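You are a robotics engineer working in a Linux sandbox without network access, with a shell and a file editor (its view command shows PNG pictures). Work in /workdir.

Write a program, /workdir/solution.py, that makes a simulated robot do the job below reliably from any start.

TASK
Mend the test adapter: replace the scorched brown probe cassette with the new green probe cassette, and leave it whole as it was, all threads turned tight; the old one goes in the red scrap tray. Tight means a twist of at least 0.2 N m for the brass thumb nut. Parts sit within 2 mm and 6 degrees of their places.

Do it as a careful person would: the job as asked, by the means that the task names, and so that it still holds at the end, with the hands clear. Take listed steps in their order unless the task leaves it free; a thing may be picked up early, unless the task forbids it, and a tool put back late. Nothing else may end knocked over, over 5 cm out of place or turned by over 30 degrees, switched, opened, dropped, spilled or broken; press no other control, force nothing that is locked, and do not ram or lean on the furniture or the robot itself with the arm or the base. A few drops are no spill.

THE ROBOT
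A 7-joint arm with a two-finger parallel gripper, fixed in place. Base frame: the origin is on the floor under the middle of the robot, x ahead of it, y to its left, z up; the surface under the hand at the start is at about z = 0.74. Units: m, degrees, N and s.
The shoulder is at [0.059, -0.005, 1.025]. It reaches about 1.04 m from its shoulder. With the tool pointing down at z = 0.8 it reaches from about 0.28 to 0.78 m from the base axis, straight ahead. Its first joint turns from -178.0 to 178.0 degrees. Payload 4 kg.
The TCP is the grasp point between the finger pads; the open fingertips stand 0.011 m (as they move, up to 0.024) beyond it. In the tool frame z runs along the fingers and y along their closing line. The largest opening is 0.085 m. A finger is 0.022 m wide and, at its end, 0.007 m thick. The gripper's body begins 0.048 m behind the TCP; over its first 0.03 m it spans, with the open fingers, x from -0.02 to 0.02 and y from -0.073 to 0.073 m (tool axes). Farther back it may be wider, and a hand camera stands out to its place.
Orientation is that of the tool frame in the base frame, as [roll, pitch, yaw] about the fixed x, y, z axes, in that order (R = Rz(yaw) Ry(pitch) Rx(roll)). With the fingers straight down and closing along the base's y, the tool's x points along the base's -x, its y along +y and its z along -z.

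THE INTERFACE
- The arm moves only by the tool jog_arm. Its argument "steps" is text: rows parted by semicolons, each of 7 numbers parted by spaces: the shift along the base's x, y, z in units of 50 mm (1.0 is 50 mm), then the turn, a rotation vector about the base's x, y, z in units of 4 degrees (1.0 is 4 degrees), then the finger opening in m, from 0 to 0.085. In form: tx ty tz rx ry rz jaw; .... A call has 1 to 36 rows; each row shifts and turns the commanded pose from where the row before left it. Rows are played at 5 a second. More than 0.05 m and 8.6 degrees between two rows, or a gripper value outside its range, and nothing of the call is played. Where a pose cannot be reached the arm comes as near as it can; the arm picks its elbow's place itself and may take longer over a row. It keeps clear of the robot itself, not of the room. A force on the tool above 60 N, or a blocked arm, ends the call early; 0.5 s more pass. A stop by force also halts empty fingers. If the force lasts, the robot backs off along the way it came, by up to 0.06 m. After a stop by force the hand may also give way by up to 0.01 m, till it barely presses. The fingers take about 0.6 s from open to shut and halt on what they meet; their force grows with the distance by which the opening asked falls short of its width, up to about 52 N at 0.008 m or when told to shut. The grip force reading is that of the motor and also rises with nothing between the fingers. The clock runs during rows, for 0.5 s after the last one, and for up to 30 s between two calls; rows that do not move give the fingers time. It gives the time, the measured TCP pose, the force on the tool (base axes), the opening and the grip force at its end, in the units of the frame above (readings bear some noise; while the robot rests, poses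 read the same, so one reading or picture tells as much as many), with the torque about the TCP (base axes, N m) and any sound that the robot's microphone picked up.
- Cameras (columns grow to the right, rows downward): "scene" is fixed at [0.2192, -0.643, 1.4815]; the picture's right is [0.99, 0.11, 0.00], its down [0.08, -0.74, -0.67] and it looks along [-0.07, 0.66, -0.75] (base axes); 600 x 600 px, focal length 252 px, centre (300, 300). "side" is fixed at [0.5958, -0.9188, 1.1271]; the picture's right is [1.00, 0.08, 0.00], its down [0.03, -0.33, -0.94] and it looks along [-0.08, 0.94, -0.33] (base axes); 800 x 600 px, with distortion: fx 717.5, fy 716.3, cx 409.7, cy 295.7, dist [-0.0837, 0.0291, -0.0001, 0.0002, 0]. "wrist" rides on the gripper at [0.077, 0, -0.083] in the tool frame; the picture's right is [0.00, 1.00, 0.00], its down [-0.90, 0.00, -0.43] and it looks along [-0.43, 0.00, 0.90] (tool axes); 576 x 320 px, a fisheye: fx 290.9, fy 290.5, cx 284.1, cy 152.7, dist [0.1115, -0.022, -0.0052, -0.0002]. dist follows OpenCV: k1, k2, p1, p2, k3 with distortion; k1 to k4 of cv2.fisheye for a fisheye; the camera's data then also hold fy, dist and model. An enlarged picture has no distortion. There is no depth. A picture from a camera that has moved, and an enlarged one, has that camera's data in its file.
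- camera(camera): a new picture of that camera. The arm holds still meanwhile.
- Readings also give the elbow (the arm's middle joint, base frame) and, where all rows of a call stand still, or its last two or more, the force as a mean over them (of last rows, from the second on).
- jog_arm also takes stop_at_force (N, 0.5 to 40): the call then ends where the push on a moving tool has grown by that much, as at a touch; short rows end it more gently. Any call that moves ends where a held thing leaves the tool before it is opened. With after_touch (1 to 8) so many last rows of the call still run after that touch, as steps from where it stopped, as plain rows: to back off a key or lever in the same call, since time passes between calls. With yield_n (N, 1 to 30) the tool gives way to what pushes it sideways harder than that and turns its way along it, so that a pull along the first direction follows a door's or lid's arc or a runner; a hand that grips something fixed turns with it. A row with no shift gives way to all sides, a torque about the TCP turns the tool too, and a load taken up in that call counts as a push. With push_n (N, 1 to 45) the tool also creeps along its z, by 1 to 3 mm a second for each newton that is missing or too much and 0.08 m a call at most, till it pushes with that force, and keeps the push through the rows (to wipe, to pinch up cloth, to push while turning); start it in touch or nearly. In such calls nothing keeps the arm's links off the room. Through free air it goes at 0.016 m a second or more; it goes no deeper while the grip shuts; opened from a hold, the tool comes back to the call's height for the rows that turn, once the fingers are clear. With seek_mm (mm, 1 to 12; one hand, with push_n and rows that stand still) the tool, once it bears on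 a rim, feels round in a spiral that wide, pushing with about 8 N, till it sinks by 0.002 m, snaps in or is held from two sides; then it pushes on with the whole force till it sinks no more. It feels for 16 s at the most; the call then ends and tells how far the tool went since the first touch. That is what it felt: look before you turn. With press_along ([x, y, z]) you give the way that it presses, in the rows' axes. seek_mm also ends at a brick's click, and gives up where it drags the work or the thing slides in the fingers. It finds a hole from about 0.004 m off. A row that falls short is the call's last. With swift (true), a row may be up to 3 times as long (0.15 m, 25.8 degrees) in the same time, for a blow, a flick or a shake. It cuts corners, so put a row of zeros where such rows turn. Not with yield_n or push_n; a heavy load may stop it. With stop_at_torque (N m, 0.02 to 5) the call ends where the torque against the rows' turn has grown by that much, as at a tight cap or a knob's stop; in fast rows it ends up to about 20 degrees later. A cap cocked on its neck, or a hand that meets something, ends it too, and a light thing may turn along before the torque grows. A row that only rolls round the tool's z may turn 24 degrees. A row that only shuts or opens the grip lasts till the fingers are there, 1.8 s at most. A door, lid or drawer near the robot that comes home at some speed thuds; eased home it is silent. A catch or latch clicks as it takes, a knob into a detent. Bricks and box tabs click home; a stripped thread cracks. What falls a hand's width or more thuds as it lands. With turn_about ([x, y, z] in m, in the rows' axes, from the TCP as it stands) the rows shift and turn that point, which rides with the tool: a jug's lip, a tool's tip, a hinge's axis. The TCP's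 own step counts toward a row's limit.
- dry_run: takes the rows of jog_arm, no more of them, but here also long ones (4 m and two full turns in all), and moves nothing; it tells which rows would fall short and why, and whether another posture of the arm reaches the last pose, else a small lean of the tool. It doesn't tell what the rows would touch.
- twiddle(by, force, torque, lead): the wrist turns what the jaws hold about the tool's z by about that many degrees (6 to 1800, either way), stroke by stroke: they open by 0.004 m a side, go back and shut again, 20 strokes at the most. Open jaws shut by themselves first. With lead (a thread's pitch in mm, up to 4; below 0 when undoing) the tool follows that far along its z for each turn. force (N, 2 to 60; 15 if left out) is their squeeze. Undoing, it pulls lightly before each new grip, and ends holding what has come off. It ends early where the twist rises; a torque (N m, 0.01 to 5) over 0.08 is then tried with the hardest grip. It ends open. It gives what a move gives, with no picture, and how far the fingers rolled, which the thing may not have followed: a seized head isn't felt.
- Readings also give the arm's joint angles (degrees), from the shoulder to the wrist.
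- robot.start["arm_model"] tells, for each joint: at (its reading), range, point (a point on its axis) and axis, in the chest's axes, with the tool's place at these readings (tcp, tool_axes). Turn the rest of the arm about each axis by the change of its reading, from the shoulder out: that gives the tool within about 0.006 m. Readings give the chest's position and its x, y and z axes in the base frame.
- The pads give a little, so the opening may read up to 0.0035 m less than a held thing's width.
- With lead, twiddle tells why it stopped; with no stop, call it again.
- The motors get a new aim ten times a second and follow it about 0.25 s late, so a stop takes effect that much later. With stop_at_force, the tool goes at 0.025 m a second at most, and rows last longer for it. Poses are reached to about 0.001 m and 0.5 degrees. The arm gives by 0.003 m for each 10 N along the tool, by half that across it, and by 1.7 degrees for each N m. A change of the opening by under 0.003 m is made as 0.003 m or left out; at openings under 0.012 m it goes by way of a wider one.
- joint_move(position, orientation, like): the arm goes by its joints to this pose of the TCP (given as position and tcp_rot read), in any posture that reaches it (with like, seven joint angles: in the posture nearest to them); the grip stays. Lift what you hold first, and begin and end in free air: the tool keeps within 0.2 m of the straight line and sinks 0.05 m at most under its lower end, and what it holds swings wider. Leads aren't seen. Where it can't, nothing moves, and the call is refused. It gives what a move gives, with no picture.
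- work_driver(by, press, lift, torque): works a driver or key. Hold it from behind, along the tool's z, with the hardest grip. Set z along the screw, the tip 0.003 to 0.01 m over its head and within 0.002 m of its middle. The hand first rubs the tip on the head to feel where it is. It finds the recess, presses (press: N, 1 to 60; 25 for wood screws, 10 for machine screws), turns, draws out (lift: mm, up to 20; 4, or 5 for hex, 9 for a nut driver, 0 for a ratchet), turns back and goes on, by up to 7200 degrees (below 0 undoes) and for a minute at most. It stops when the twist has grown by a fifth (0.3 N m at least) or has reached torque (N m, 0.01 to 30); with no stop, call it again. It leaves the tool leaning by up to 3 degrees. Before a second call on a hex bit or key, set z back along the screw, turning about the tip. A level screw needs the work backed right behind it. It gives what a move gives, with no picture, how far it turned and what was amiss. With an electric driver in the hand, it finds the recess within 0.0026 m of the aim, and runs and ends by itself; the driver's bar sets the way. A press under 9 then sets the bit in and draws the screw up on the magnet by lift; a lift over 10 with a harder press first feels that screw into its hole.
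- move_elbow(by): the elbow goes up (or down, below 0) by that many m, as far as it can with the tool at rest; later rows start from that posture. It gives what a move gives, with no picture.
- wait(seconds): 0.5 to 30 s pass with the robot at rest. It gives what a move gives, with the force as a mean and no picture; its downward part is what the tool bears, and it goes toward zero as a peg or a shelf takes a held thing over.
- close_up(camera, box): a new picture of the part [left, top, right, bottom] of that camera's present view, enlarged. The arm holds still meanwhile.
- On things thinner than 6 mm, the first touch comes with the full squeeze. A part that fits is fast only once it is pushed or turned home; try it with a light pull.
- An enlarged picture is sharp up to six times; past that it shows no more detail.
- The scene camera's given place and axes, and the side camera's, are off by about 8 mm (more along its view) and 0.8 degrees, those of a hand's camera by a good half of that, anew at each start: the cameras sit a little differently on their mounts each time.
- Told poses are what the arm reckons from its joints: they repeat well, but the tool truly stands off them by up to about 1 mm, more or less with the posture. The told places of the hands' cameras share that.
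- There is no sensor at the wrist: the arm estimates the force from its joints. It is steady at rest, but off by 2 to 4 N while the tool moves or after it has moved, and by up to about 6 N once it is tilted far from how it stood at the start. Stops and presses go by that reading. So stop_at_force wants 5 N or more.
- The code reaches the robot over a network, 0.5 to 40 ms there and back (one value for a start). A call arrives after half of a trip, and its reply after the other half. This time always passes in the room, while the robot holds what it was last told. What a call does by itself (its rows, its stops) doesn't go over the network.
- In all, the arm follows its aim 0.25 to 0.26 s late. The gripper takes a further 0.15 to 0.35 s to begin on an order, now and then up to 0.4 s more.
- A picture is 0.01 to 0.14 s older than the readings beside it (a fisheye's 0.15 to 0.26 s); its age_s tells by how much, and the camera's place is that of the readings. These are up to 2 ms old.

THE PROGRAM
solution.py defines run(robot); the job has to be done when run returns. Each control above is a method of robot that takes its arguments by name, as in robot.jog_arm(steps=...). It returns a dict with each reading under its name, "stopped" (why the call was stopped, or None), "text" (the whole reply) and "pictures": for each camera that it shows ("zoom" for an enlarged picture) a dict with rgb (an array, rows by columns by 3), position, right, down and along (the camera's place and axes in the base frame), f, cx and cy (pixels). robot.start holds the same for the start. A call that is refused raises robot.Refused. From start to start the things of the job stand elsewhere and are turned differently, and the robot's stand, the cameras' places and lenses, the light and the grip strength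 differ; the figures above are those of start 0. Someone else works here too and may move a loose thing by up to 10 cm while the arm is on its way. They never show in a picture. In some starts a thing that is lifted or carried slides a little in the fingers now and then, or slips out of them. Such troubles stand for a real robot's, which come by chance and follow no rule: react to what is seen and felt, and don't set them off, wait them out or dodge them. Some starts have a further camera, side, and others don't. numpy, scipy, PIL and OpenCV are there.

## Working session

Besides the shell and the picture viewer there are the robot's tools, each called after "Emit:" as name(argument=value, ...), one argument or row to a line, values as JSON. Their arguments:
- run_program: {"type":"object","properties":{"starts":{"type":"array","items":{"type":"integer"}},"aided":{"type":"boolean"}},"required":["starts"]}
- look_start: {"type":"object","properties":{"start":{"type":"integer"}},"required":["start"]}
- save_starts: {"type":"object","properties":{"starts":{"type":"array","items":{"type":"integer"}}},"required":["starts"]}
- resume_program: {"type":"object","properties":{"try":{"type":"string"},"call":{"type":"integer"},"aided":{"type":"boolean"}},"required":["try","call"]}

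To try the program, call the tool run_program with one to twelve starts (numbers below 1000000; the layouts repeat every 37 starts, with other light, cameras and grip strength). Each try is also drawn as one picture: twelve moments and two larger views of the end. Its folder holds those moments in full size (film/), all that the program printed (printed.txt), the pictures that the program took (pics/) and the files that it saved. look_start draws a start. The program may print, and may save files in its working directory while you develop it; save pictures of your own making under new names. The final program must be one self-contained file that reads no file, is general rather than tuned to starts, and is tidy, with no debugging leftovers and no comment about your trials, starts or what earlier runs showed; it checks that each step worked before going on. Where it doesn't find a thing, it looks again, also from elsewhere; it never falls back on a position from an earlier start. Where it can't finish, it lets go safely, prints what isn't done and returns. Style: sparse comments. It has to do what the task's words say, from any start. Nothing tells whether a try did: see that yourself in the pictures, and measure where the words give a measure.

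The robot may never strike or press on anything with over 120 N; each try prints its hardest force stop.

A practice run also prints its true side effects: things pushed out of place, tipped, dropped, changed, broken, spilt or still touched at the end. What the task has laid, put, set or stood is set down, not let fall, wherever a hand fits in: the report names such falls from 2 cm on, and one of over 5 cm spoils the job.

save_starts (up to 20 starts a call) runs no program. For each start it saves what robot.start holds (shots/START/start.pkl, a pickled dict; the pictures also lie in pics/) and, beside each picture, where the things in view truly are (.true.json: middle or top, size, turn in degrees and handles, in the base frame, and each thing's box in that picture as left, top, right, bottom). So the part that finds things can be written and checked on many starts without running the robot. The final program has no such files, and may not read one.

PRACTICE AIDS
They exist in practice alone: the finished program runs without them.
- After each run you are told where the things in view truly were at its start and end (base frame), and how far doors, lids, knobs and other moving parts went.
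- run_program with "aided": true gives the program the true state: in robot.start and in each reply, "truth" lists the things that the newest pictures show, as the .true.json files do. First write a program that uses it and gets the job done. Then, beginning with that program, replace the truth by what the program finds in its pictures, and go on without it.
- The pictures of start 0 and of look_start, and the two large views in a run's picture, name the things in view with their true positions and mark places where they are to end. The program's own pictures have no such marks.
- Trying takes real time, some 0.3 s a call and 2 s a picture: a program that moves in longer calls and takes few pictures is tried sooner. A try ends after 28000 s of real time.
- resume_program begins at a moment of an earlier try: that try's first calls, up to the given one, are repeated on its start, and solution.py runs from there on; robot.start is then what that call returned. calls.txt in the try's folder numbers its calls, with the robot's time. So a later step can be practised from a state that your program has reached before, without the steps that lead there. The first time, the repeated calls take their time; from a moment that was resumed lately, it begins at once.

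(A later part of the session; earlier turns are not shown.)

```bash
cd /workdir; cat > summ.py <<'E'
import pickle,json,numpy as np,cv2
def truth(s):
    th={}
    for c in ['scene','wrist','side']:
        try: t=json.load(open(f'shots/{s}/pics/000_{c}.true.json'))['things']
        except Exception as e: continue
        for x in t: th[(x['name'],tuple(x.get('centre',x.get('top'))))]=x
    T={}
    for k,x in th.items(): T.setdefault(x['name'],[]).append(x)
    return T
if __name__=='__main__':
  for s in range(37):
    d=pickle.load(open(f'shots/{s}/start.pkl','rb'))
    T=truth(s); o=np.array(d['arm_model']['point'][0][:2])
    r=lambda x: round(float(np.linalg.norm(np.array(x.get('centre',x.get('top'))[:2])-o)),3)
    print(s,d['arm_model']['point'][0],'nuts',[r(x) for x in T['brass thumb nut']],'green',r(T['green probe cassette'][0]),'tray',r(T['red scrap tray'][0]), 'leaf' , [(x['centre'],x['yaw']) for x in T.get('leaflet',[])])
E
python3 summ.py
```

```text
0 [0.06, 0.0, -0.1284] nuts [0.427, 0.494] green 0.4 tray 0.617 leaf []
1 [0.06, 0.0, -0.1284] nuts [0.614, 0.523] green 0.504 tray 0.591 leaf []
2 [0.06, 0.0, -0.1284] nuts [0.701, 0.617] green 0.734 tray 0.773 leaf []
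3 [0.06, 0.0, -0.1284] nuts [0.601, 0.506] green 0.667 tray 0.568 leaf []
4 [0.06, 0.0, -0.1284] nuts [0.596, 0.66] green 0.65 tray 0.591 leaf []
5 [0.06, 0.0, -0.1284] nuts [0.614, 0.718] green 0.55 tray 0.633 leaf []
6 [0.06, 0.0, -0.1284] nuts [0.567, 0.606] green 0.711 tray 0.746 leaf []
7 [0.06, 0.0, -0.1284] nuts [0.698, 0.692] green 0.494 tray 0.663 leaf []
8 [0.06, 0.0, -0.1284] nuts [0.456, 0.514] green 0.681 tray 0.549 leaf []
9 [0.06, 0.0, -0.1284] nuts [0.709, 0.727] green 0.688 tray 0.504 leaf []
10 [0.06, 0.0, -0.1284] nuts [0.543, 0.636] green 0.566 tray 0.615 leaf []
11 [0.06, 0.0, -0.1284] nuts [0.704, 0.673] green 0.387 tray 0.605 leaf []
12 [0.06, 0.0, -0.1284] nuts [0.474, 0.56] green 0.714 tray 0.722 leaf []
13 [0.06, 0.0, -0.1284] nuts [0.665, 0.709] green 0.531 tray 0.633 leaf []
14 [0.06, 0.0, -0.1284] nuts [0.692, 0.706] green 0.495 tray 0.654 leaf []
15 [0.06, 0.0, -0.1284] nuts [0.447, 0.512] green 0.499 tray 0.617 leaf [([0.811, -0.281, 0.873], -69.0)]
16 [0.06, 0.0, -0.1284] nuts [0.611, 0.552] green 0.737 tray 0.663 leaf []
17 [0.06, 0.0, -0.1284] nuts [0.632, 0.657] green 0.739 tray 0.699 leaf []
18 [0.06, 0.0, -0.1284] nuts [0.411, 0.537] green 0.567 tray 0.617 leaf []
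19 [0.06, 0.0, -0.1284] nuts [0.727, 0.624] green 0.544 tray 0.722 leaf []
20 [0.06, 0.0, -0.1284] nuts [0.613, 0.64] green 0.454 tray 0.744 leaf []
21 [0.06, 0.0, -0.1284] nuts [0.498, 0.568] green 0.761 tray 0.615 leaf []
22 [0.06, 0.0, -0.1284] nuts [0.647, 0.599] green 0.565 tray 0.633 leaf []
23 [0.06, 0.0, -0.1284] nuts [0.556, 0.652] green 0.824 tray 0.722 leaf []
24 [0.06, 0.0, -0.1284] nuts [0.609, 0.721] green 0.682 tray 0.79 leaf []
25 [0.06, 0.0, -0.1284] nuts [0.514, 0.436] green 0.724 tray 0.633 leaf []
26 [0.06, 0.0, -0.1284] nuts [0.694, 0.64] green 0.447 tray 0.679 leaf []
27 [0.06, 0.0, -0.1284] nuts [0.392, 0.464] green 0.451 tray 0.633 leaf []
28 [0.06, 0.0, -0.1284] nuts [0.676, 0.582] green 0.625 tray 0.699 leaf []
29 [0.06, 0.0, -0.1284] nuts [0.609, 0.586] green 0.766 tray 0.663 leaf []
30 [0.06, 0.0, -0.1284] nuts [0.378, 0.376] green 0.548 tray 0.568 leaf []
31 [0.06, 0.0, -0.1284] nuts [0.478, 0.451] green 0.525 tray 0.591 leaf [([0.842, -0.187, 0.873], -81.0)]
32 [0.06, 0.0, -0.1284] nuts [0.659, 0.747] green 0.685 tray 0.679 leaf []
33 [0.06, 0.0, -0.1284] nuts [0.449, 0.533] green 0.501 tray 0.549 leaf []
34 [0.06, 0.0, -0.1284] nuts [0.642, 0.639] green 0.772 tray 0.615 leaf []
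35 [0.06, 0.0, -0.1284] nuts [0.486, 0.482] green 0.682 tray 0.633 leaf []
36 [0.06, 0.0, -0.1284] nuts [0.584, 0.683] green 0.821 tray 0.71 leaf []
```

```bash
cd /workdir; cat > solution.py <<'E'
import numpy as np, cv2, pickle
from scipy.spatial.transform import Rotation as Rot
def down(yaw,lean=0): return (Rot.from_euler('xyz',[180,0,yaw],degrees=True)*Rot.from_euler('y',lean,degrees=True)).as_matrix()
class Arm:
    def __init__(s,robot):
        s.r=robot; s.take(robot.start); s.jaw=0.085
    def take(s,r):
        s.last=r; s.p=np.array(r['position']); s.R=Rot.from_euler('xyz',r['tcp_rot'],degrees=True).as_matrix(); s.q=r['joint angles']
        return r
    def go(s,p,R=None,jaw=None,v=0.03,w=8,**kw):
        R=s.R if R is None else R
        if jaw is not None: s.jaw=jaw
        d=np.array(p)-s.p; rv=Rot.from_matrix(R@s.R.T).as_rotvec(degrees=True)
        n=int(max(1,np.ceil(np.linalg.norm(d)/v),np.ceil(np.linalg.norm(rv)/w)))
        row=' '.join('%.5f'%x for x in [*(d/n/0.05),*(rv/n/4),s.jaw])
        r=s.take(s.r.jog_arm(steps='; '.join([row]*n),**kw))
        print('go',np.round(p,4),'->',r['position'],r['tcp_rot'],r['force'],r['gripper_width'],r['joint angles'],r['stopped'],[k for k in r if 'reach' in k])
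        return r
def run(robot):
    a=Arm(robot)
    T={}
    for t in robot.start['truth']: T.setdefault(t['name'],[]).append(t)
    fr=T['blue clamping frame'][0]; c=np.array(fr['centre']); y=fr['yaw']
    az=np.degrees(np.arctan2(c[1],c[0]-0.06)); u=np.array([np.cos(np.radians(az)),np.sin(np.radians(az)),0])
    p=np.array([0.06,0,1.05])+0.42*u
    try:
        r=a.take(robot.joint_move(position=list(p),orientation=[180,0,az],like=[az,15,0,90,0,75,0])); print(r['text'])
    except robot.Refused as e: print('refused',e)
    for rr in [0.6,0.68,0.70,0.71,0.72,0.725,0.73,0.74,0.5]:
        a.go(np.array([0.06,0,0.85])+rr*np.array([np.cos(np.radians(az-25)),np.sin(np.radians(az-25)),0]),down(az-25))
    ax=np.array([np.cos(np.radians(y)),np.sin(np.radians(y)),0]); n=np.array([-ax[1],ax[0],0])
    if n@u<0: n=-n
    yaw=np.degrees(np.arctan2(n[1],n[0]))
    a.go(c-n*0.09+[0,0,0.08],down(yaw),jaw=0.0)
    q=c-n*0.09; q[2]=0.78
    a.go(q)
    for f in [6,12,20,30]:
        r=a.go(a.p+n*(0.025 if f==6 else 0.008),v=0.002,stop_at_force=f)
        r=robot.camera(camera='scene'); print([t for t in r['truth'] if 'adapter' in t['name']])
    a.go(a.p-n*0.02)
E
```

```text
(no output)
```

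Emit:
run_program(
  starts=[1,14],
  aided=true,
)

```text
start 1: the program ran to its end; ended at 31 s after 21 calls; force stops 0; side effects: none; picture: runs/006_start1/film.png
truly, at the start (base frame, m): grey test adapter middle [0.625, -0.017, 0.778], turned -135.0 degrees; green probe cassette middle [0.519, 0.207, 0.755], turned -62.0 degrees; blue clamping frame middle [0.626, -0.017, 0.799], turned -135.0 degrees; brass thumb nut middle [0.673, 0.029, 0.812], turned -135.0 degrees; brass thumb nut middle [0.579, -0.064, 0.812], turned -135.0 degrees; scorched brown probe cassette middle [0.626, -0.017, 0.789], turned -135.0 degrees; red scrap tray top [0.575, -0.29, 0.744], turned -90.0 degrees
truly, at the end (base frame, m): grey test adapter middle [0.634, -0.024, 0.778], turned -136.0 degrees; green probe cassette middle [0.519, 0.207, 0.755], turned -62.0 degrees; blue clamping frame middle [0.635, -0.025, 0.799], turned -136.0 degrees; brass thumb nut middle [0.682, 0.022, 0.812], turned -136.0 degrees; brass thumb nut middle [0.587, -0.071, 0.812], turned -136.0 degrees; scorched brown probe cassette middle [0.634, -0.024, 0.789], turned -136.0 degrees; red scrap tray top [0.575, -0.29, 0.744], turned -90.0 degrees; red scrap tray middle [0.575, -0.29, 0.755], turned -90.0 degrees; leaflet middle [0.895, -0.111, 0.873], turned -100.0 degrees
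o [ 0.7076 -0.326   0.85  ] -> [0.7064, -0.3253, 0.8499] [179.6, -0.2, -26.4] [1.4, -2.3, 1.8] 0.0853 [-26.4, 78.3, 12.8, 2.2, -12.3, 99.3, 0.6] None []
go [ 0.712  -0.3282  0.85  ] -> [0.7062, -0.3253, 0.8497] [179.6, -0.2, -26.4] [1.4, -2.2, 1.9] 0.0853 [-26.4, 78.3, 12.8, 2.3, -12.3, 99.3, 0.6] None ['out of reach, approached as far as the arm can']
go [ 0.721  -0.3327  0.85  ] -> [0.7068, -0.3262, 0.8497] [-179.9, -0.3, -26.4] [0.6, -2.4, 1.3] 0.0853 [-26.7, 78.5, 12.5, 1.7, -12.6, 99.4, 0.7] None ['out of reach, approached as far as the arm can']
go [ 0.5066 -0.2248  0.85  ] -> [0.5068, -0.2242, 0.8504] [179.8, -0.1, -26.9] [-0.7, 0.0, 1.5] 0.0853 [-18.9, 37.6, 12.4, 92.2, -9.5, 51.2, 7.9] None []
go [0.5624 0.0466 0.879 ] -> [0.5629, 0.0464, 0.8787] [179.7, -0.2, -44.9] [0.6, -0.8, 1.0] 0.0 [16.1, 36.3, 17.4, 89.1, -11.8, 56.5, -40.3] None []
go [0.5624 0.0466 0.78  ] -> [0.5628, 0.0471, 0.78] [179.8, -0.1, -44.8] [0.8, -0.9, 0.5] 0.0 [14.4, 45.1, 14.6, 93.9, -14.9, 43.0, -37.7] None []
go [0.5805 0.0294 0.78  ] -> [0.5761, 0.0327, 0.7797] [179.7, 0.2, -44.8] [-0.6, -1.2, 1.0] 0.0 [12.3, 46.3, 14.5, 90.9, -14.8, 44.9, -36.3] stopped in row 13: the force on the tool changed by as much as was asked; the commanded pose now lies on the row's line, as far along as the tool got []
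[{'name': 'grey test adapter', 'centre': [0.625, -0.017, 0.778], 'size': [0.2, 0.122, 0.075], 'yaw': -135.0, 'tilt': 0, 'foot_top_z': [0.74, 0.815]}]
go [0.5818 0.027  0.7797] -> [0.5762, 0.0326, 0.7798] [179.9, 0.7, -44.8] [-9.7, 4.9, 4.5] 0.0 [11.8, 46.5, 14.2, 90.6, -15.1, 45.4, -35.9] None []
[{'name': 'grey test adapter', 'centre': [0.625, -0.017, 0.778], 'size': [0.2, 0.122, 0.075], 'yaw': -135.0, 'tilt': 0, 'foot_top_z': [0.74, 0.815]}]
go [0.5819 0.0269 0.7798] -> [0.5771, 0.0325, 0.7799] [179.8, 1.3, -44.6] [-17.0, 10.8, 7.2] 0.0 [11.3, 46.8, 14.0, 89.7, -15.1, 46.4, -35.5] None []
[{'name': 'grey test adapter', 'centre': [0.626, -0.017, 0.778], 'size': [0.2, 0.122, 0.075], 'yaw': -135.0, 'tilt': 0, 'foot_top_z': [0.74, 0.815]}]
go [0.5828 0.0268 0.7799] -> [0.5859, 0.0263, 0.7784] [179.8, 1.1, -44.7] [-13.0, 11.1, 3.7] 0.0 [10.6, 47.6, 14.0, 88.1, -15.1, 47.0, -35.1] None []
[{'name': 'grey test adapter', 'centre': [0.634, -0.024, 0.778], 'size': [0.2, 0.122, 0.075], 'yaw': -136.0, 'tilt': 0, 'foot_top_z': [0.74, 0.815]}]
go [0.5718 0.0404 0.7784] -> [0.5793, 0.0298, 0.7805] [-179.8, 0.0, -45.1] [-1.0, -2.8, 1.6] 0.0 [11.8, 46.3, 14.4, 90.9, -15.0, 44.6, -36.1] None []

start 14: the program ran to its end; ended at 32 s after 21 calls; force stops 0; side effects: none; picture: runs/006_start14/film.png
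truly, at the start (base frame, m): grey test adapter middle [0.563, 0.48, 0.778], turned -40.0 degrees; green probe cassette middle [0.435, 0.323, 0.755], turned -146.0 degrees; blue clamping frame middle [0.564, 0.48, 0.799], turned -40.0 degrees; brass thumb nut middle [0.513, 0.523, 0.812], turned -40.0 degrees; brass thumb nut middle [0.614, 0.438, 0.812], turned -40.0 degrees; scorched brown probe cassette middle [0.564, 0.48, 0.789], turned -40.0 degrees; red scrap tray top [0.682, 0.202, 0.744], turned -45.0 degrees; red scrap tray middle [0.682, 0.202, 0.755], turned -45.0 degrees
truly, at the end (base frame, m): grey test adapter middle [0.567, 0.484, 0.778], turned -39.0 degrees; green probe cassette middle [0.435, 0.323, 0.755], turned -146.0 degrees; blue clamping frame middle [0.567, 0.484, 0.799], turned -39.0 degrees; brass thumb nut middle [0.516, 0.526, 0.812], turned -39.0 degrees; brass thumb nut middle [0.618, 0.442, 0.812], turned -39.0 degrees; scorched brown probe cassette middle [0.567, 0.484, 0.789], turned -39.0 degrees; red scrap tray top [0.682, 0.202, 0.744], turned -45.0 degrees; red scrap tray middle [0.682, 0.202, 0.755], turned -45.0 degrees; leaflet middle [0.811, 0.582, 0.873], turned -53.0 degrees
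.3, 18.7] [1.0, -1.1, -0.7] 0.0851 [18.8, 78.4, 9.6, 2.3, -9.3, 99.1, 0.4] None []
go [0.7519 0.2329 0.85  ] -> [0.7471, 0.231, 0.8487] [179.8, -0.4, 18.7] [1.9, -1.0, 0.2] 0.0851 [18.7, 78.8, 9.6, 1.4, -9.4, 99.5, 0.2] None ['out of reach, approached as far as the arm can']
go [0.7613 0.2361 0.85  ] -> [0.7478, 0.2317, 0.8487] [179.8, -0.5, 18.7] [-0.2, -1.7, 0.2] 0.0851 [18.7, 78.9, 9.6, 1.2, -9.4, 99.4, 0.2] None ['out of reach, approached as far as the arm can']
go [0.5339 0.1595 0.85  ] -> [0.5344, 0.1593, 0.8511] [-179.8, -0.1, 18.2] [2.1, -0.7, 1.6] 0.0851 [23.4, 37.4, 8.1, 91.9, -6.6, 51.1, 5.4] None []
go [0.5061 0.4111 0.879 ] -> [0.507, 0.4109, 0.8782] [179.8, 0.2, 50.2] [2.1, 0.0, 0.4] 0.0 [42.5, 48.6, -0.1, 62.9, 0.3, 68.7, 7.5] None []
go [0.5061 0.4111 0.78  ] -> [0.506, 0.4113, 0.7803] [180.0, 0.1, 50.1] [1.1, -2.1, 1.5] 0.0 [43.1, 55.3, 1.1, 68.5, -1.0, 56.3, 8.2] None []
go [0.5221 0.4305 0.7803] -> [0.5174, 0.4263, 0.78] [-180.0, 0.4, 50.1] [0.3, -1.0, -0.2] 0.0 [43.4, 57.8, 1.2, 62.6, -1.1, 60.0, 7.9] stopped in row 13: the force on the tool changed by as much as was asked; the commanded pose now lies on the row's line, as far along as the tool got []
[{'name': 'grey test adapter', 'centre': [0.563, 0.48, 0.778], 'size': [0.2, 0.122, 0.075], 'yaw': -40.0, 'tilt': 0, 'foot_top_z': [0.74, 0.815]}]
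go [0.5225 0.4324 0.78  ] -> [0.5176, 0.4261, 0.7795] [179.8, 0.2, 50.1] [1.9, -1.7, 1.0] 0.0 [43.5, 57.7, 1.2, 63.0, -0.9, 59.4, 7.7] stopped in row 5: the force on the tool changed by as much as was asked; the commanded pose now lies on the row's line, as far along as the tool got []
[{'name': 'grey test adapter', 'centre': [0.563, 0.48, 0.778], 'size': [0.2, 0.122, 0.075], 'yaw': -40.0, 'tilt': 0, 'foot_top_z': [0.74, 0.815]}]
go [0.5227 0.4322 0.7795] -> [0.5177, 0.4262, 0.7801] [179.8, 1.1, 50.1] [-10.4, -13.1, 7.3] 0.0 [43.5, 58.4, 1.3, 61.3, -0.9, 61.4, 7.7] None []
[{'name': 'grey test adapter', 'centre': [0.563, 0.48, 0.778], 'size': [0.2, 0.122, 0.075], 'yaw': -40.0, 'tilt': 0, 'foot_top_z': [0.74, 0.815]}]
go [0.5228 0.4323 0.7801] -> [0.522, 0.4298, 0.7784] [179.8, 1.3, 50.0] [-12.6, -15.3, 5.3] 0.0 [43.5, 59.5, 1.3, 59.2, -0.9, 62.7, 7.6] None []
[{'name': 'grey test adapter', 'centre': [0.567, 0.484, 0.778], 'size': [0.2, 0.122, 0.075], 'yaw': -39.0, 'tilt': 0, 'foot_top_z': [0.74, 0.815]}]
go [0.5091 0.4145 0.7784] -> [0.5148, 0.4231, 0.7799] [179.8, 0.2, 50.1] [2.3, 0.3, -1.8] 0.0 [43.4, 57.1, 1.1, 64.2, -0.8, 58.8, 7.7] None []
```

```bash
cd /workdir; for d in $(ls -d runs/* | tail -2); do cat $d/printed.txt; done
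```

```text
time: 7.3
position: [0.4799, -0.0131, 1.0499]
tcp_rot: [-180.0, 0.0, -1.8]
force: [-0.1, -0.9, 3.2]
torque: [0.21, 0.04, 0.02]
gripper_width: 0.0853
finger_force: 0.0
joint angles: [-1.5, 15.6, 0.7, 87.3, -0.2, 77.0, 0.4]
elbow: [0.173, -0.0081, 1.4301]
chest position: [0.0, -0.0001, 1.0248]
chest axes: [[1.0, 0.0, 0.0], [0.0, 1.0, 0.0], [0.0, 0.0, 1.0]]
go [ 0.5959 -0.2698  0.85  ] -> [0.5964, -0.2702, 0.8496] [179.9, 0.1, -26.4] [0.1, -1.6, 2.7] 0.0853 [-22.6, 49.4, 8.8, 67.2, -7.4, 64.1, 5.2] None []
go [ 0.6674 -0.3058  0.85  ] -> [0.6674, -0.3054, 0.8492] [-179.9, -0.1, -27.0] [-0.2, 1.9, 0.1] 0.0853 [-24.2, 61.9, 9.1, 39.9, -8.3, 78.5, 3.1] None []
go [ 0.6852 -0.3147  0.85  ] -> [0.6852, -0.3141, 0.8501] [-179.8, -0.1, -26.9] [0.3, -1.0, 1.8] 0.0853 [-24.8, 66.5, 9.2, 29.5, -8.6, 84.2, 2.4] None []
go [ 0.6942 -0.3192  0.85  ] -> [0.6938, -0.3199, 0.8502] [179.7, 0.1, -26.5] [-0.3, -1.9, 1.9] 0.0853 [-25.2, 70.0, 9.4, 21.5, -8.5, 88.8, 2.2] None []
go [ 0.7031 -0.3237  0.85  ] -> [0.7033, -0.323, 0.8501] [-179.8, -0.2, -27.0] [1.0, -0.8, 3.1] 0.0853 [-26.0, 74.1, 9.3, 12.2, -9.1, 93.7, 0.9] None []
go [ 0.7076 -0.326   0.85  ] -> [0.7064, -0.3253, 0.8499] [179.6, -0.2, -26.4] [1.4, -2.3, 1.8] 0.0853 [-26.4, 78.3, 12.8, 2.2, -12.3, 99.3, 0.6] None []
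go [ 0.712  -0.3282  0.85  ] -> [0.7062, -0.3253, 0.8497] [179.6, -0.2, -26.4] [1.4, -2.2, 1.9] 0.0853 [-26.4, 78.3, 12.8, 2.3, -12.3, 99.3, 0.6] None ['out of reach, approached as far as the arm can']
go [ 0.721  -0.3327  0.85  ] -> [0.7068, -0.3262, 0.8497] [-179.9, -0.3, -26.4] [0.6, -2.4, 1.3] 0.0853 [-26.7, 78.5, 12.5, 1.7, -12.6, 99.4, 0.7] None ['out of reach, approached as far as the arm can']
go [ 0.5066 -0.2248  0.85  ] -> [0.5068, -0.2242, 0.8504] [179.8, -0.1, -26.9] [-0.7, 0.0, 1.5] 0.0853 [-18.9, 37.6, 12.4, 92.2, -9.5, 51.2, 7.9] None []
go [0.5624 0.0466 0.879 ] -> [0.5629, 0.0464, 0.8787] [179.7, -0.2, -44.9] [0.6, -0.8, 1.0] 0.0 [16.1, 36.3, 17.4, 89.1, -11.8, 56.5, -40.3] None []
go [0.5624 0.0466 0.78  ] -> [0.5628, 0.0471, 0.78] [179.8, -0.1, -44.8] [0.8, -0.9, 0.5] 0.0 [14.4, 45.1, 14.6, 93.9, -14.9, 43.0, -37.7] None []
go [0.5805 0.0294 0.78  ] -> [0.5761, 0.0327, 0.7797] [179.7, 0.2, -44.8] [-0.6, -1.2, 1.0] 0.0 [12.3, 46.3, 14.5, 90.9, -14.8, 44.9, -36.3] stopped in row 13: the force on the tool changed by as much as was asked; the commanded pose now lies on the row's line, as far along as the tool got []
[{'name': 'grey test adapter', 'centre': [0.625, -0.017, 0.778], 'size': [0.2, 0.122, 0.075], 'yaw': -135.0, 'tilt': 0, 'foot_top_z': [0.74, 0.815]}]
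go [0.5818 0.027  0.7797] -> [0.5762, 0.0326, 0.7798] [179.9, 0.7, -44.8] [-9.7, 4.9, 4.5] 0.0 [11.8, 46.5, 14.2, 90.6, -15.1, 45.4, -35.9] None []
[{'name': 'grey test adapter', 'centre': [0.625, -0.017, 0.778], 'size': [0.2, 0.122, 0.075], 'yaw': -135.0, 'tilt': 0, 'foot_top_z': [0.74, 0.815]}]
go [0.5819 0.0269 0.7798] -> [0.5771, 0.0325, 0.7799] [179.8, 1.3, -44.6] [-17.0, 10.8, 7.2] 0.0 [11.3, 46.8, 14.0, 89.7, -15.1, 46.4, -35.5] None []
[{'name': 'grey test adapter', 'centre': [0.626, -0.017, 0.778], 'size': [0.2, 0.122, 0.075], 'yaw': -135.0, 'tilt': 0, 'foot_top_z': [0.74, 0.815]}]
go [0.5828 0.0268 0.7799] -> [0.5859, 0.0263, 0.7784] [179.8, 1.1, -44.7] [-13.0, 11.1, 3.7] 0.0 [10.6, 47.6, 14.0, 88.1, -15.1, 47.0, -35.1] None []
[{'name': 'grey test adapter', 'centre': [0.634, -0.024, 0.778], 'size': [0.2, 0.122, 0.075], 'yaw': -136.0, 'tilt': 0, 'foot_top_z': [0.74, 0.815]}]
go [0.5718 0.0404 0.7784] -> [0.5793, 0.0298, 0.7805] [-179.8, 0.0, -45.1] [-1.0, -2.8, 1.6] 0.0 [11.8, 46.3, 14.4, 90.9, -15.0, 44.6, -36.1] None []
time: 7.7
position: [0.3639, 0.2893, 1.0498]
tcp_rot: [180.0, 0.2, 43.8]
force: [1.3, -1.1, 1.6]
torque: [-0.02, 0.08, 0.01]
gripper_width: 0.0851
finger_force: 0.1
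joint angles: [45.2, 15.7, 2.3, 87.3, -0.6, 77.2, 1.0]
elbow: [0.1439, 0.0769, 1.43]
chest position: [-0.0, -0.0001, 1.0249]
chest axes: [[1.0, 0.0, 0.0], [0.0, 1.0, 0.0], [0.0, 0.0, 1.0]]
go [0.6287 0.1914 0.85  ] -> [0.6295, 0.1908, 0.85] [-179.7, -0.1, 18.6] [1.9, -1.7, 1.0] 0.0851 [22.6, 49.2, 8.9, 67.6, -7.9, 63.7, 5.4] None []
go [0.7045 0.2169 0.85  ] -> [0.7038, 0.2169, 0.849] [179.6, 0.0, 18.2] [0.6, -0.7, 0.3] 0.0851 [21.5, 62.0, 9.5, 39.9, -8.1, 78.6, 2.8] None []
go [0.7234 0.2233 0.85  ] -> [0.7239, 0.2237, 0.8505] [-179.9, 0.1, 18.7] [1.7, -0.8, 1.5] 0.0851 [20.4, 67.1, 9.2, 28.1, -8.6, 85.3, 2.6] None []
go [0.7329 0.2265 0.85  ] -> [0.7327, 0.2265, 0.8501] [-179.9, 0.1, 18.7] [2.0, -2.6, 0.1] 0.0851 [20.0, 70.0, 9.2, 21.5, -8.8, 88.8, 2.1] None []
go [0.7424 0.2297 0.85  ] -> [0.7426, 0.2302, 0.8508] [-179.9, 0.0, 18.7] [1.1, -2.2, 1.0] 0.0851 [19.2, 75.3, 9.3, 9.3, -9.1, 95.6, 1.0] None []
go [0.7471 0.2313 0.85  ] -> [0.7466, 0.2315, 0.8495] [179.8, -0.3, 18.7] [1.0, -1.1, -0.7] 0.0851 [18.8, 78.4, 9.6, 2.3, -9.3, 99.1, 0.4] None []
go [0.7519 0.2329 0.85  ] -> [0.7471, 0.231, 0.8487] [179.8, -0.4, 18.7] [1.9, -1.0, 0.2] 0.0851 [18.7, 78.8, 9.6, 1.4, -9.4, 99.5, 0.2] None ['out of reach, approached as far as the arm can']
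go [0.7613 0.2361 0.85  ] -> [0.7478, 0.2317, 0.8487] [179.8, -0.5, 18.7] [-0.2, -1.7, 0.2] 0.0851 [18.7, 78.9, 9.6, 1.2, -9.4, 99.4, 0.2] None ['out of reach, approached as far as the arm can']
go [0.5339 0.1595 0.85  ] -> [0.5344, 0.1593, 0.8511] [-179.8, -0.1, 18.2] [2.1, -0.7, 1.6] 0.0851 [23.4, 37.4, 8.1, 91.9, -6.6, 51.1, 5.4] None []
go [0.5061 0.4111 0.879 ] -> [0.507, 0.4109, 0.8782] [179.8, 0.2, 50.2] [2.1, 0.0, 0.4] 0.0 [42.5, 48.6, -0.1, 62.9, 0.3, 68.7, 7.5] None []
go [0.5061 0.4111 0.78  ] -> [0.506, 0.4113, 0.7803] [180.0, 0.1, 50.1] [1.1, -2.1, 1.5] 0.0 [43.1, 55.3, 1.1, 68.5, -1.0, 56.3, 8.2] None []
go [0.5221 0.4305 0.7803] -> [0.5174, 0.4263, 0.78] [-180.0, 0.4, 50.1] [0.3, -1.0, -0.2] 0.0 [43.4, 57.8, 1.2, 62.6, -1.1, 60.0, 7.9] stopped in row 13: the force on the tool changed by as much as was asked; the commanded pose now lies on the row's line, as far along as the tool got []
[{'name': 'grey test adapter', 'centre': [0.563, 0.48, 0.778], 'size': [0.2, 0.122, 0.075], 'yaw': -40.0, 'tilt': 0, 'foot_top_z': [0.74, 0.815]}]
go [0.5225 0.4324 0.78  ] -> [0.5176, 0.4261, 0.7795] [179.8, 0.2, 50.1] [1.9, -1.7, 1.0] 0.0 [43.5, 57.7, 1.2, 63.0, -0.9, 59.4, 7.7] stopped in row 5: the force on the tool changed by as much as was asked; the commanded pose now lies on the row's line, as far along as the tool got []
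[{'name': 'grey test adapter', 'centre': [0.563, 0.48, 0.778], 'size': [0.2, 0.122, 0.075], 'yaw': -40.0, 'tilt': 0, 'foot_top_z': [0.74, 0.815]}]
go [0.5227 0.4322 0.7795] -> [0.5177, 0.4262, 0.7801] [179.8, 1.1, 50.1] [-10.4, -13.1, 7.3] 0.0 [43.5, 58.4, 1.3, 61.3, -0.9, 61.4, 7.7] None []
[{'name': 'grey test adapter', 'centre': [0.563, 0.48, 0.778], 'size': [0.2, 0.122, 0.075], 'yaw': -40.0, 'tilt': 0, 'foot_top_z': [0.74, 0.815]}]
go [0.5228 0.4323 0.7801] -> [0.522, 0.4298, 0.7784] [179.8, 1.3, 50.0] [-12.6, -15.3, 5.3] 0.0 [43.5, 59.5, 1.3, 59.2, -0.9, 62.7, 7.6] None []
[{'name': 'grey test adapter', 'centre': [0.567, 0.484, 0.778], 'size': [0.2, 0.122, 0.075], 'yaw': -39.0, 'tilt': 0, 'foot_top_z': [0.74, 0.815]}]
go [0.5091 0.4145 0.7784] -> [0.5148, 0.4231, 0.7799] [179.8, 0.2, 50.1] [2.3, 0.3, -1.8] 0.0 [43.4, 57.1, 1.1, 64.2, -0.8, 58.8, 7.7] None []
```

```bash
cd /workdir; cat > solution.py <<'E'
import numpy as np, cv2, pickle
from scipy.spatial.transform import Rotation as Rot
LOG=open('log.txt','w')
def log(*a): print(*a,file=LOG,flush=True)
def down(yaw,lean=0): return (Rot.from_euler('xyz',[180,0,yaw],degrees=True)*Rot.from_euler('y',lean,degrees=True)).as_matrix()
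def wrap(a): return (a+180)%360-180
def azi(p): return np.degrees(np.arctan2(p[1],p[0]-0.06))
def U(a): return np.array([np.cos(np.radians(a)),np.sin(np.radians(a)),0])
Z=np.array([0,0,1.])
class Arm:
    def __init__(s,robot):
        s.r=robot; s.T={}; s.take(robot.start); s.jaw=0.085; s.shots=[]
    def take(s,r,sync=True):
        s.last=r; s.p=np.array(r['position']); s.R=Rot.from_euler('xyz',r['tcp_rot'],degrees=True).as_matrix(); s.q=r['joint angles']
        if sync: s.cp,s.cR=s.p.copy(),s.R.copy()
        s.truth(r)
        return r
    def truth(s,r):
        T={}
        for t in r.get('truth',[]):
            if 'centre' in t or t['name'] not in s.T: T.setdefault(t['name'],[]).append(t)
        for k,v in T.items():
            f=lambda v:[(t.get('centre',t.get('top')),t['yaw'],t.get('tilt')) for t in v]
            if k not in s.T or f(v)!=f(s.T[k]): log('      TRUTH',k,f(v))
        s.T.update(T)
    def go(s,p,R=None,jaw=None,v=0.025,w=8,**kw):
        R=s.cR if R is None else R
        if jaw is not None: s.jaw=jaw
        p=np.array(p,float)
        d=p-s.cp; rv=Rot.from_matrix(R@s.cR.T).as_rotvec(degrees=True)
        n=int(min(36,max(1,np.ceil(np.linalg.norm(d)/v),np.ceil(np.linalg.norm(rv)/w))))
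        row=' '.join('%.5f'%x for x in [*(d/n/0.05),*(rv/n/4),s.jaw])
        r=s.r.jog_arm(steps='; '.join([row]*n),**kw)
        s.cp,s.cR=p,R
        s.take(r,sync=False)
        if r['stopped'] or np.linalg.norm(s.cp-s.p)>0.002: s.cp,s.cR=s.p.copy(),s.R.copy()
        else:
            s.cp=s.cp+0.3*(s.p-s.cp); s.cR=Rot.from_rotvec(0.3*Rot.from_matrix(s.R@s.cR.T).as_rotvec()).as_matrix()@s.cR
        log('go',np.round(p,4),'->',r['time'],r['position'],r['tcp_rot'],r['force'],r['torque'],r['gripper_width'],r['finger_force'],r['stopped'],{k:v for k,v in r.items() if k not in KNOWN})
        return r
    def snap(s,tag,box=(124,0,444,320)):
        r=s.r.close_up(camera='wrist',box=list(box)); s.truth(r)
        s.shots.append(dict(tag=tag,p=s.p,R=s.R,w=s.last['gripper_width'],pic=r['pictures']['zoom'],truth=dict(s.T)))
    def twiddle(s,**kw):
        r=s.take(s.r.twiddle(**kw)); log('twiddle',kw,r['time'],r['position'],r['tcp_rot'],r['force'],r['torque'],r['gripper_width'],r['stopped'],r['joint angles'],{k:v for k,v in r.items() if k not in KNOWN}); return r
    def over(s,p,yaw,z=0.875,jaw=None):
        if s.p[2]<z-0.005: s.go([s.cp[0],s.cp[1],z])
        rho=s.q[6]+wrap(s.last['tcp_rot'][2]-azi(s.p)-s.q[6]); new=wrap(yaw-azi(p))
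        if abs(new-rho)>120:
            m=(s.p+[p[0],p[1],z])/2
            s.go(m,down(azi(m)+(rho+new)/2))
        s.go([p[0],p[1],z],down(yaw),jaw=jaw)
    def get(s,name,near=None):
        v=s.T[name]
        t=v[0] if near is None else min(v,key=lambda t:np.linalg.norm(np.array(t['centre'][:2])-near[:2]))
        return np.array(t.get('centre',t.get('top'))),t['yaw']
KNOWN={'stopped','text','time','position','tcp_rot','force','torque','gripper_width','finger_force','joint angles','elbow','chest position','chest axes','truth','pictures',"joints allow a turn about the tool's z of",'mean force'}
NUT,FR,OLD,NEW,TRAY,AD='brass thumb nut','blue clamping frame','scorched brown probe cassette','green probe cassette','red scrap tray','grey test adapter'
def best(yaw,p): return yaw if abs(wrap(yaw-azi(p)))<=90 else yaw+180
def at(p,z): return np.array([p[0],p[1],z])
def run(robot):
    a=Arm(robot)
    try: job(a,robot)
    except Exception as e:
        import traceback; log(traceback.format_exc()); print('EXC',e)
    pickle.dump(a.shots,open('shots.pkl','wb'))
def job(a,robot):
    c,y=a.get(FR); az=azi(c)
    a.take(robot.joint_move(position=list(np.array([0.06,0,1.05])+0.42*U(az)),orientation=[180,0,az],like=[az,15,0,90,0,75,0]))
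    for rho in [-100,0,100]:
        c,y=a.get(FR); a.over(c-0.02*U(az+rho),az+rho,0.90); a.snap('cal')
    c,y=a.get(FR)
    if max(np.linalg.norm(np.array(t['centre'][:2])-[0.06,0]) for t in a.T[NUT])>0.70:
        a.over(c,best(y,c),0.85,jaw=0.075); a.go(at(c,0.816),v=0.01); a.go(a.cp,jaw=0)
        a.go(a.cp-0.045*U(az),v=0.003); a.snap('drag'); a.go(a.cp,jaw=0.075); a.go(a.cp+0.06*Z); a.snap('dragged')
    c,y=a.get(FR)
    taken=[(a.get(AD)[0],0.115),(a.get(NEW)[0],0.055),(a.get(TRAY)[0],0.095)]
    def spot(rad):
        C=[np.array([0.06,0,0])+r*U(t) for r in np.arange(0.33,0.62,0.01) for t in np.arange(az-60,az+60,2)]
        tab=U(0 if az<15 else (90 if az>75 else 45))
        C=[p for p in C if all(np.linalg.norm((p-q)[:2])>r+rad for q,r in taken) and 0.40+rad/2<p@tab<0.66]
        p=min(C,key=lambda p:np.linalg.norm((p-c)[:2])); taken.append((p,rad-0.02)); return p
    pf=spot(0.10); pn=[spot(0.05),spot(0.05)]
    for k,sg in enumerate([1,-1]):
        c,y=a.get(FR); n=c+sg*0.066*U(y)
        a.over(n,azi(n),0.865,jaw=0.045); a.snap('nut'); n,_=a.get(NUT,n); a.go(at(n,0.85)); a.go(at(n,0.831),v=0.01)
        for i in range(5):
            r=a.twiddle(by=-1800,force=15,torque=1.0,lead=-1.0)
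            if r['gripper_width']<0.028: break
        a.jaw=0; a.snap('nutoff')
        a.go(a.cp+0.025*Z,v=0.008); a.snap('nutup')
        a.over(pn[k],azi(pn[k]),0.865); a.go(at(pn[k],0.785)); a.snap('nutlow'); a.go(at(pn[k],0.76),v=0.002,stop_at_force=6); a.go(a.cp,jaw=0.04); a.go(a.cp+0.04*Z); a.snap('nutparked')
    c,y=a.get(FR); a.over(c,best(y,c),0.875,jaw=0.075); a.snap('frame'); c,y=a.get(FR); a.go(at(c,0.84),down(best(y,c))); a.go(at(c,0.816),v=0.01); a.go(a.cp,jaw=0); a.snap('frameheld'); a.go(a.cp+0.04*Z,v=0.006); a.snap('frameup')
    a.over(pf,azi(pf),0.86); a.go(at(pf,0.78)); a.snap('framelow'); a.go(at(pf,0.755),v=0.002,stop_at_force=6); a.go(a.cp,jaw=0.075); a.go(a.cp+0.1*Z); a.snap('frameparked')
    c,y=a.get(OLD); a.over(c,best(y,c),0.875,jaw=0.07); a.snap('old'); c,y=a.get(OLD); a.go(at(c,0.84),down(best(y,c))); a.go(at(c,0.801),v=0.01); a.go(a.cp,jaw=0); a.snap('oldheld'); a.go(a.cp+0.06*Z,v=0.008); a.snap('oldup')
    seat,sy=c,y; a0=a.get(AD)
    t,ty=a.get(TRAY); t=t-U(azi(t))*max(0,np.linalg.norm(t[:2]-[0.06,0])-0.72); a.over(t,best(ty,t),0.86); a.snap('tray'); a.go(at(t,0.79)); a.go(at(t,0.76),v=0.002,stop_at_force=6); a.go(a.cp,jaw=0.058); a.go(a.cp+0.08*Z); a.snap('intray')
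    g,gy=a.get(NEW); a.over(g,best(gy,g),0.86,jaw=0.07); a.snap('new'); g,gy=a.get(NEW); a.go(at(g,0.82),down(best(gy,g))); a.go(at(g,0.767),v=0.01); a.go(a.cp,jaw=0); a.snap('newheld'); a.go(a.cp+0.02*Z,v=0.008);a.snap('newup')
    a.over(seat,best(sy,seat),0.86); a.snap('empty'); a.go(at(seat,0.82)); a.snap('newlow'); a.go(at(seat,0.795),v=0.002,stop_at_force=8); a.snap('newin'); a.go(a.cp,jaw=0.07); a.go(a.cp+0.075*Z); a.snap('newseated')
    f,fy=a.get(FR); a.over(pf,azi(pf),0.86,jaw=0.075); a.snap('frame2'); f,fy=a.get(FR); a.go(at(f,0.80),down(best(fy,f))); a.go(at(f,0.762),v=0.01); a.go(a.cp,jaw=0); a.go(a.cp+0.02*Z,v=0.008); a.snap('frameup2')
    a.over(seat,best(sy,seat),0.86); a.go(at(seat,0.845)); a.snap('frameover'); a.go(at(seat,0.81),v=0.002,stop_at_force=8); a.snap('framein'); a.go(a.cp,jaw=0.075); a.go(a.cp+0.06*Z); a.snap('frameseated')
    for k,sg in enumerate([1,-1]):
        a.over(pn[k],azi(pn[k]),0.86,jaw=0.045); a.go(at(pn[k],0.81)); a.snap('nut2'); n,_=a.get(NUT,pn[k]); a.go(at(n,0.79)); a.go(at(n,0.767),v=0.01); a.go(a.cp,jaw=0); a.go(a.cp+0.02*Z,v=0.008); a.snap('nutup2')
        c,y=a.get(FR); n=c+sg*0.066*U(y)
        a.over(n,azi(n),0.865); a.go(at(n,0.85)); a.snap('nutover'); a.go(at(n,0.83),v=0.002,stop_at_force=6); a.snap('nuton')
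        for i in range(5):
            r=a.twiddle(by=1800,force=15,torque=0.35,lead=1.0); a.snap('screwed')
            if r['stopped']: break
        a.go(a.cp,jaw=0.045); a.go(a.cp+0.04*Z)
    a.over(seat,azi(seat),0.9,jaw=0.085); a.snap('end')
E
```

```text
(no output)
```

Emit:
run_program(
  starts=[0,32],
  aided=true,
)

```text
start 0: the program ran to its end; ended at 739 s after 155 calls; force stops 0; side effects: none; picture: runs/007_start0/film.png
truly, at the start (base frame, m): grey test adapter middle [0.509, -0.082, 0.778], turned -70.0 degrees; green probe cassette middle [0.44, 0.126, 0.755], turned 58.0 degrees; blue clamping frame middle [0.51, -0.082, 0.799], turned -70.0 degrees; brass thumb nut middle [0.487, -0.02, 0.812], turned -70.0 degrees; brass thumb nut middle [0.533, -0.144, 0.812], turned -70.0 degrees; scorched brown probe cassette middle [0.51, -0.082, 0.789], turned -70.0 degrees; red scrap tray top [0.575, -0.34, 0.744], turned -90.0 degrees
truly, at the end (base frame, m): grey test adapter middle [0.509, -0.082, 0.778], turned -70.0 degrees; green probe cassette middle [0.509, -0.082, 0.789], turned -70.0 degrees; blue clamping frame middle [0.51, -0.082, 0.799], turned -69.0 degrees; brass thumb nut middle [0.487, -0.02, 0.812], turned 69.0 degrees; brass thumb nut middle [0.642, -0.17, 0.748], turned 121.0 degrees; scorched brown probe cassette middle [0.575, -0.34, 0.759], turned -90.0 degrees; red scrap tray top [0.575, -0.34, 0.744], turned -90.0 degrees; red scrap tray middle [0.575, -0.34, 0.755], turned -90.0 degrees; leaflet middle [0.838, -0.167, 0.873], turned -71.0 degrees

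start 32: the program ran to its end; ended at 905 s after 167 calls; force stops 0; side effects: none; picture: runs/007_start32/film.png
truly, at the start (base frame, m): grey test adapter middle [0.561, 0.49, 0.778], turned -4.0 degrees; green probe cassette middle [0.397, 0.596, 0.755], turned -100.0 degrees; blue clamping frame middle [0.561, 0.49, 0.799], turned -4.0 degrees; brass thumb nut middle [0.495, 0.495, 0.812], turned -4.0 degrees; brass thumb nut middle [0.627, 0.486, 0.812], turned -4.0 degrees; scorched brown probe cassette middle [0.561, 0.49, 0.789], turned -4.0 degrees; red scrap tray top [0.682, 0.272, 0.744], turned -45.0 degrees; red scrap tray middle [0.682, 0.272, 0.755], turned -45.0 degrees
truly, at the end (base frame, m): grey test adapter middle [0.658, 0.453, 0.778], turned -7.0 degrees; green probe cassette middle [0.658, 0.454, 0.789], turned 173.0 degrees; blue clamping frame middle [0.657, 0.454, 0.799], turned -7.0 degrees; brass thumb nut middle [0.622, 0.444, 0.813], turned 107.0 degrees; brass thumb nut middle [0.378, 0.461, 0.748], turned 12.0 degrees; scorched brown probe cassette middle [0.683, 0.271, 0.759], turned -45.0 degrees; red scrap tray top [0.682, 0.272, 0.744], turned -45.0 degrees; red scrap tray middle [0.682, 0.272, 0.755], turned -45.0 degrees; leaflet middle [0.81, 0.603, 0.873], turned -37.0 degrees
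```

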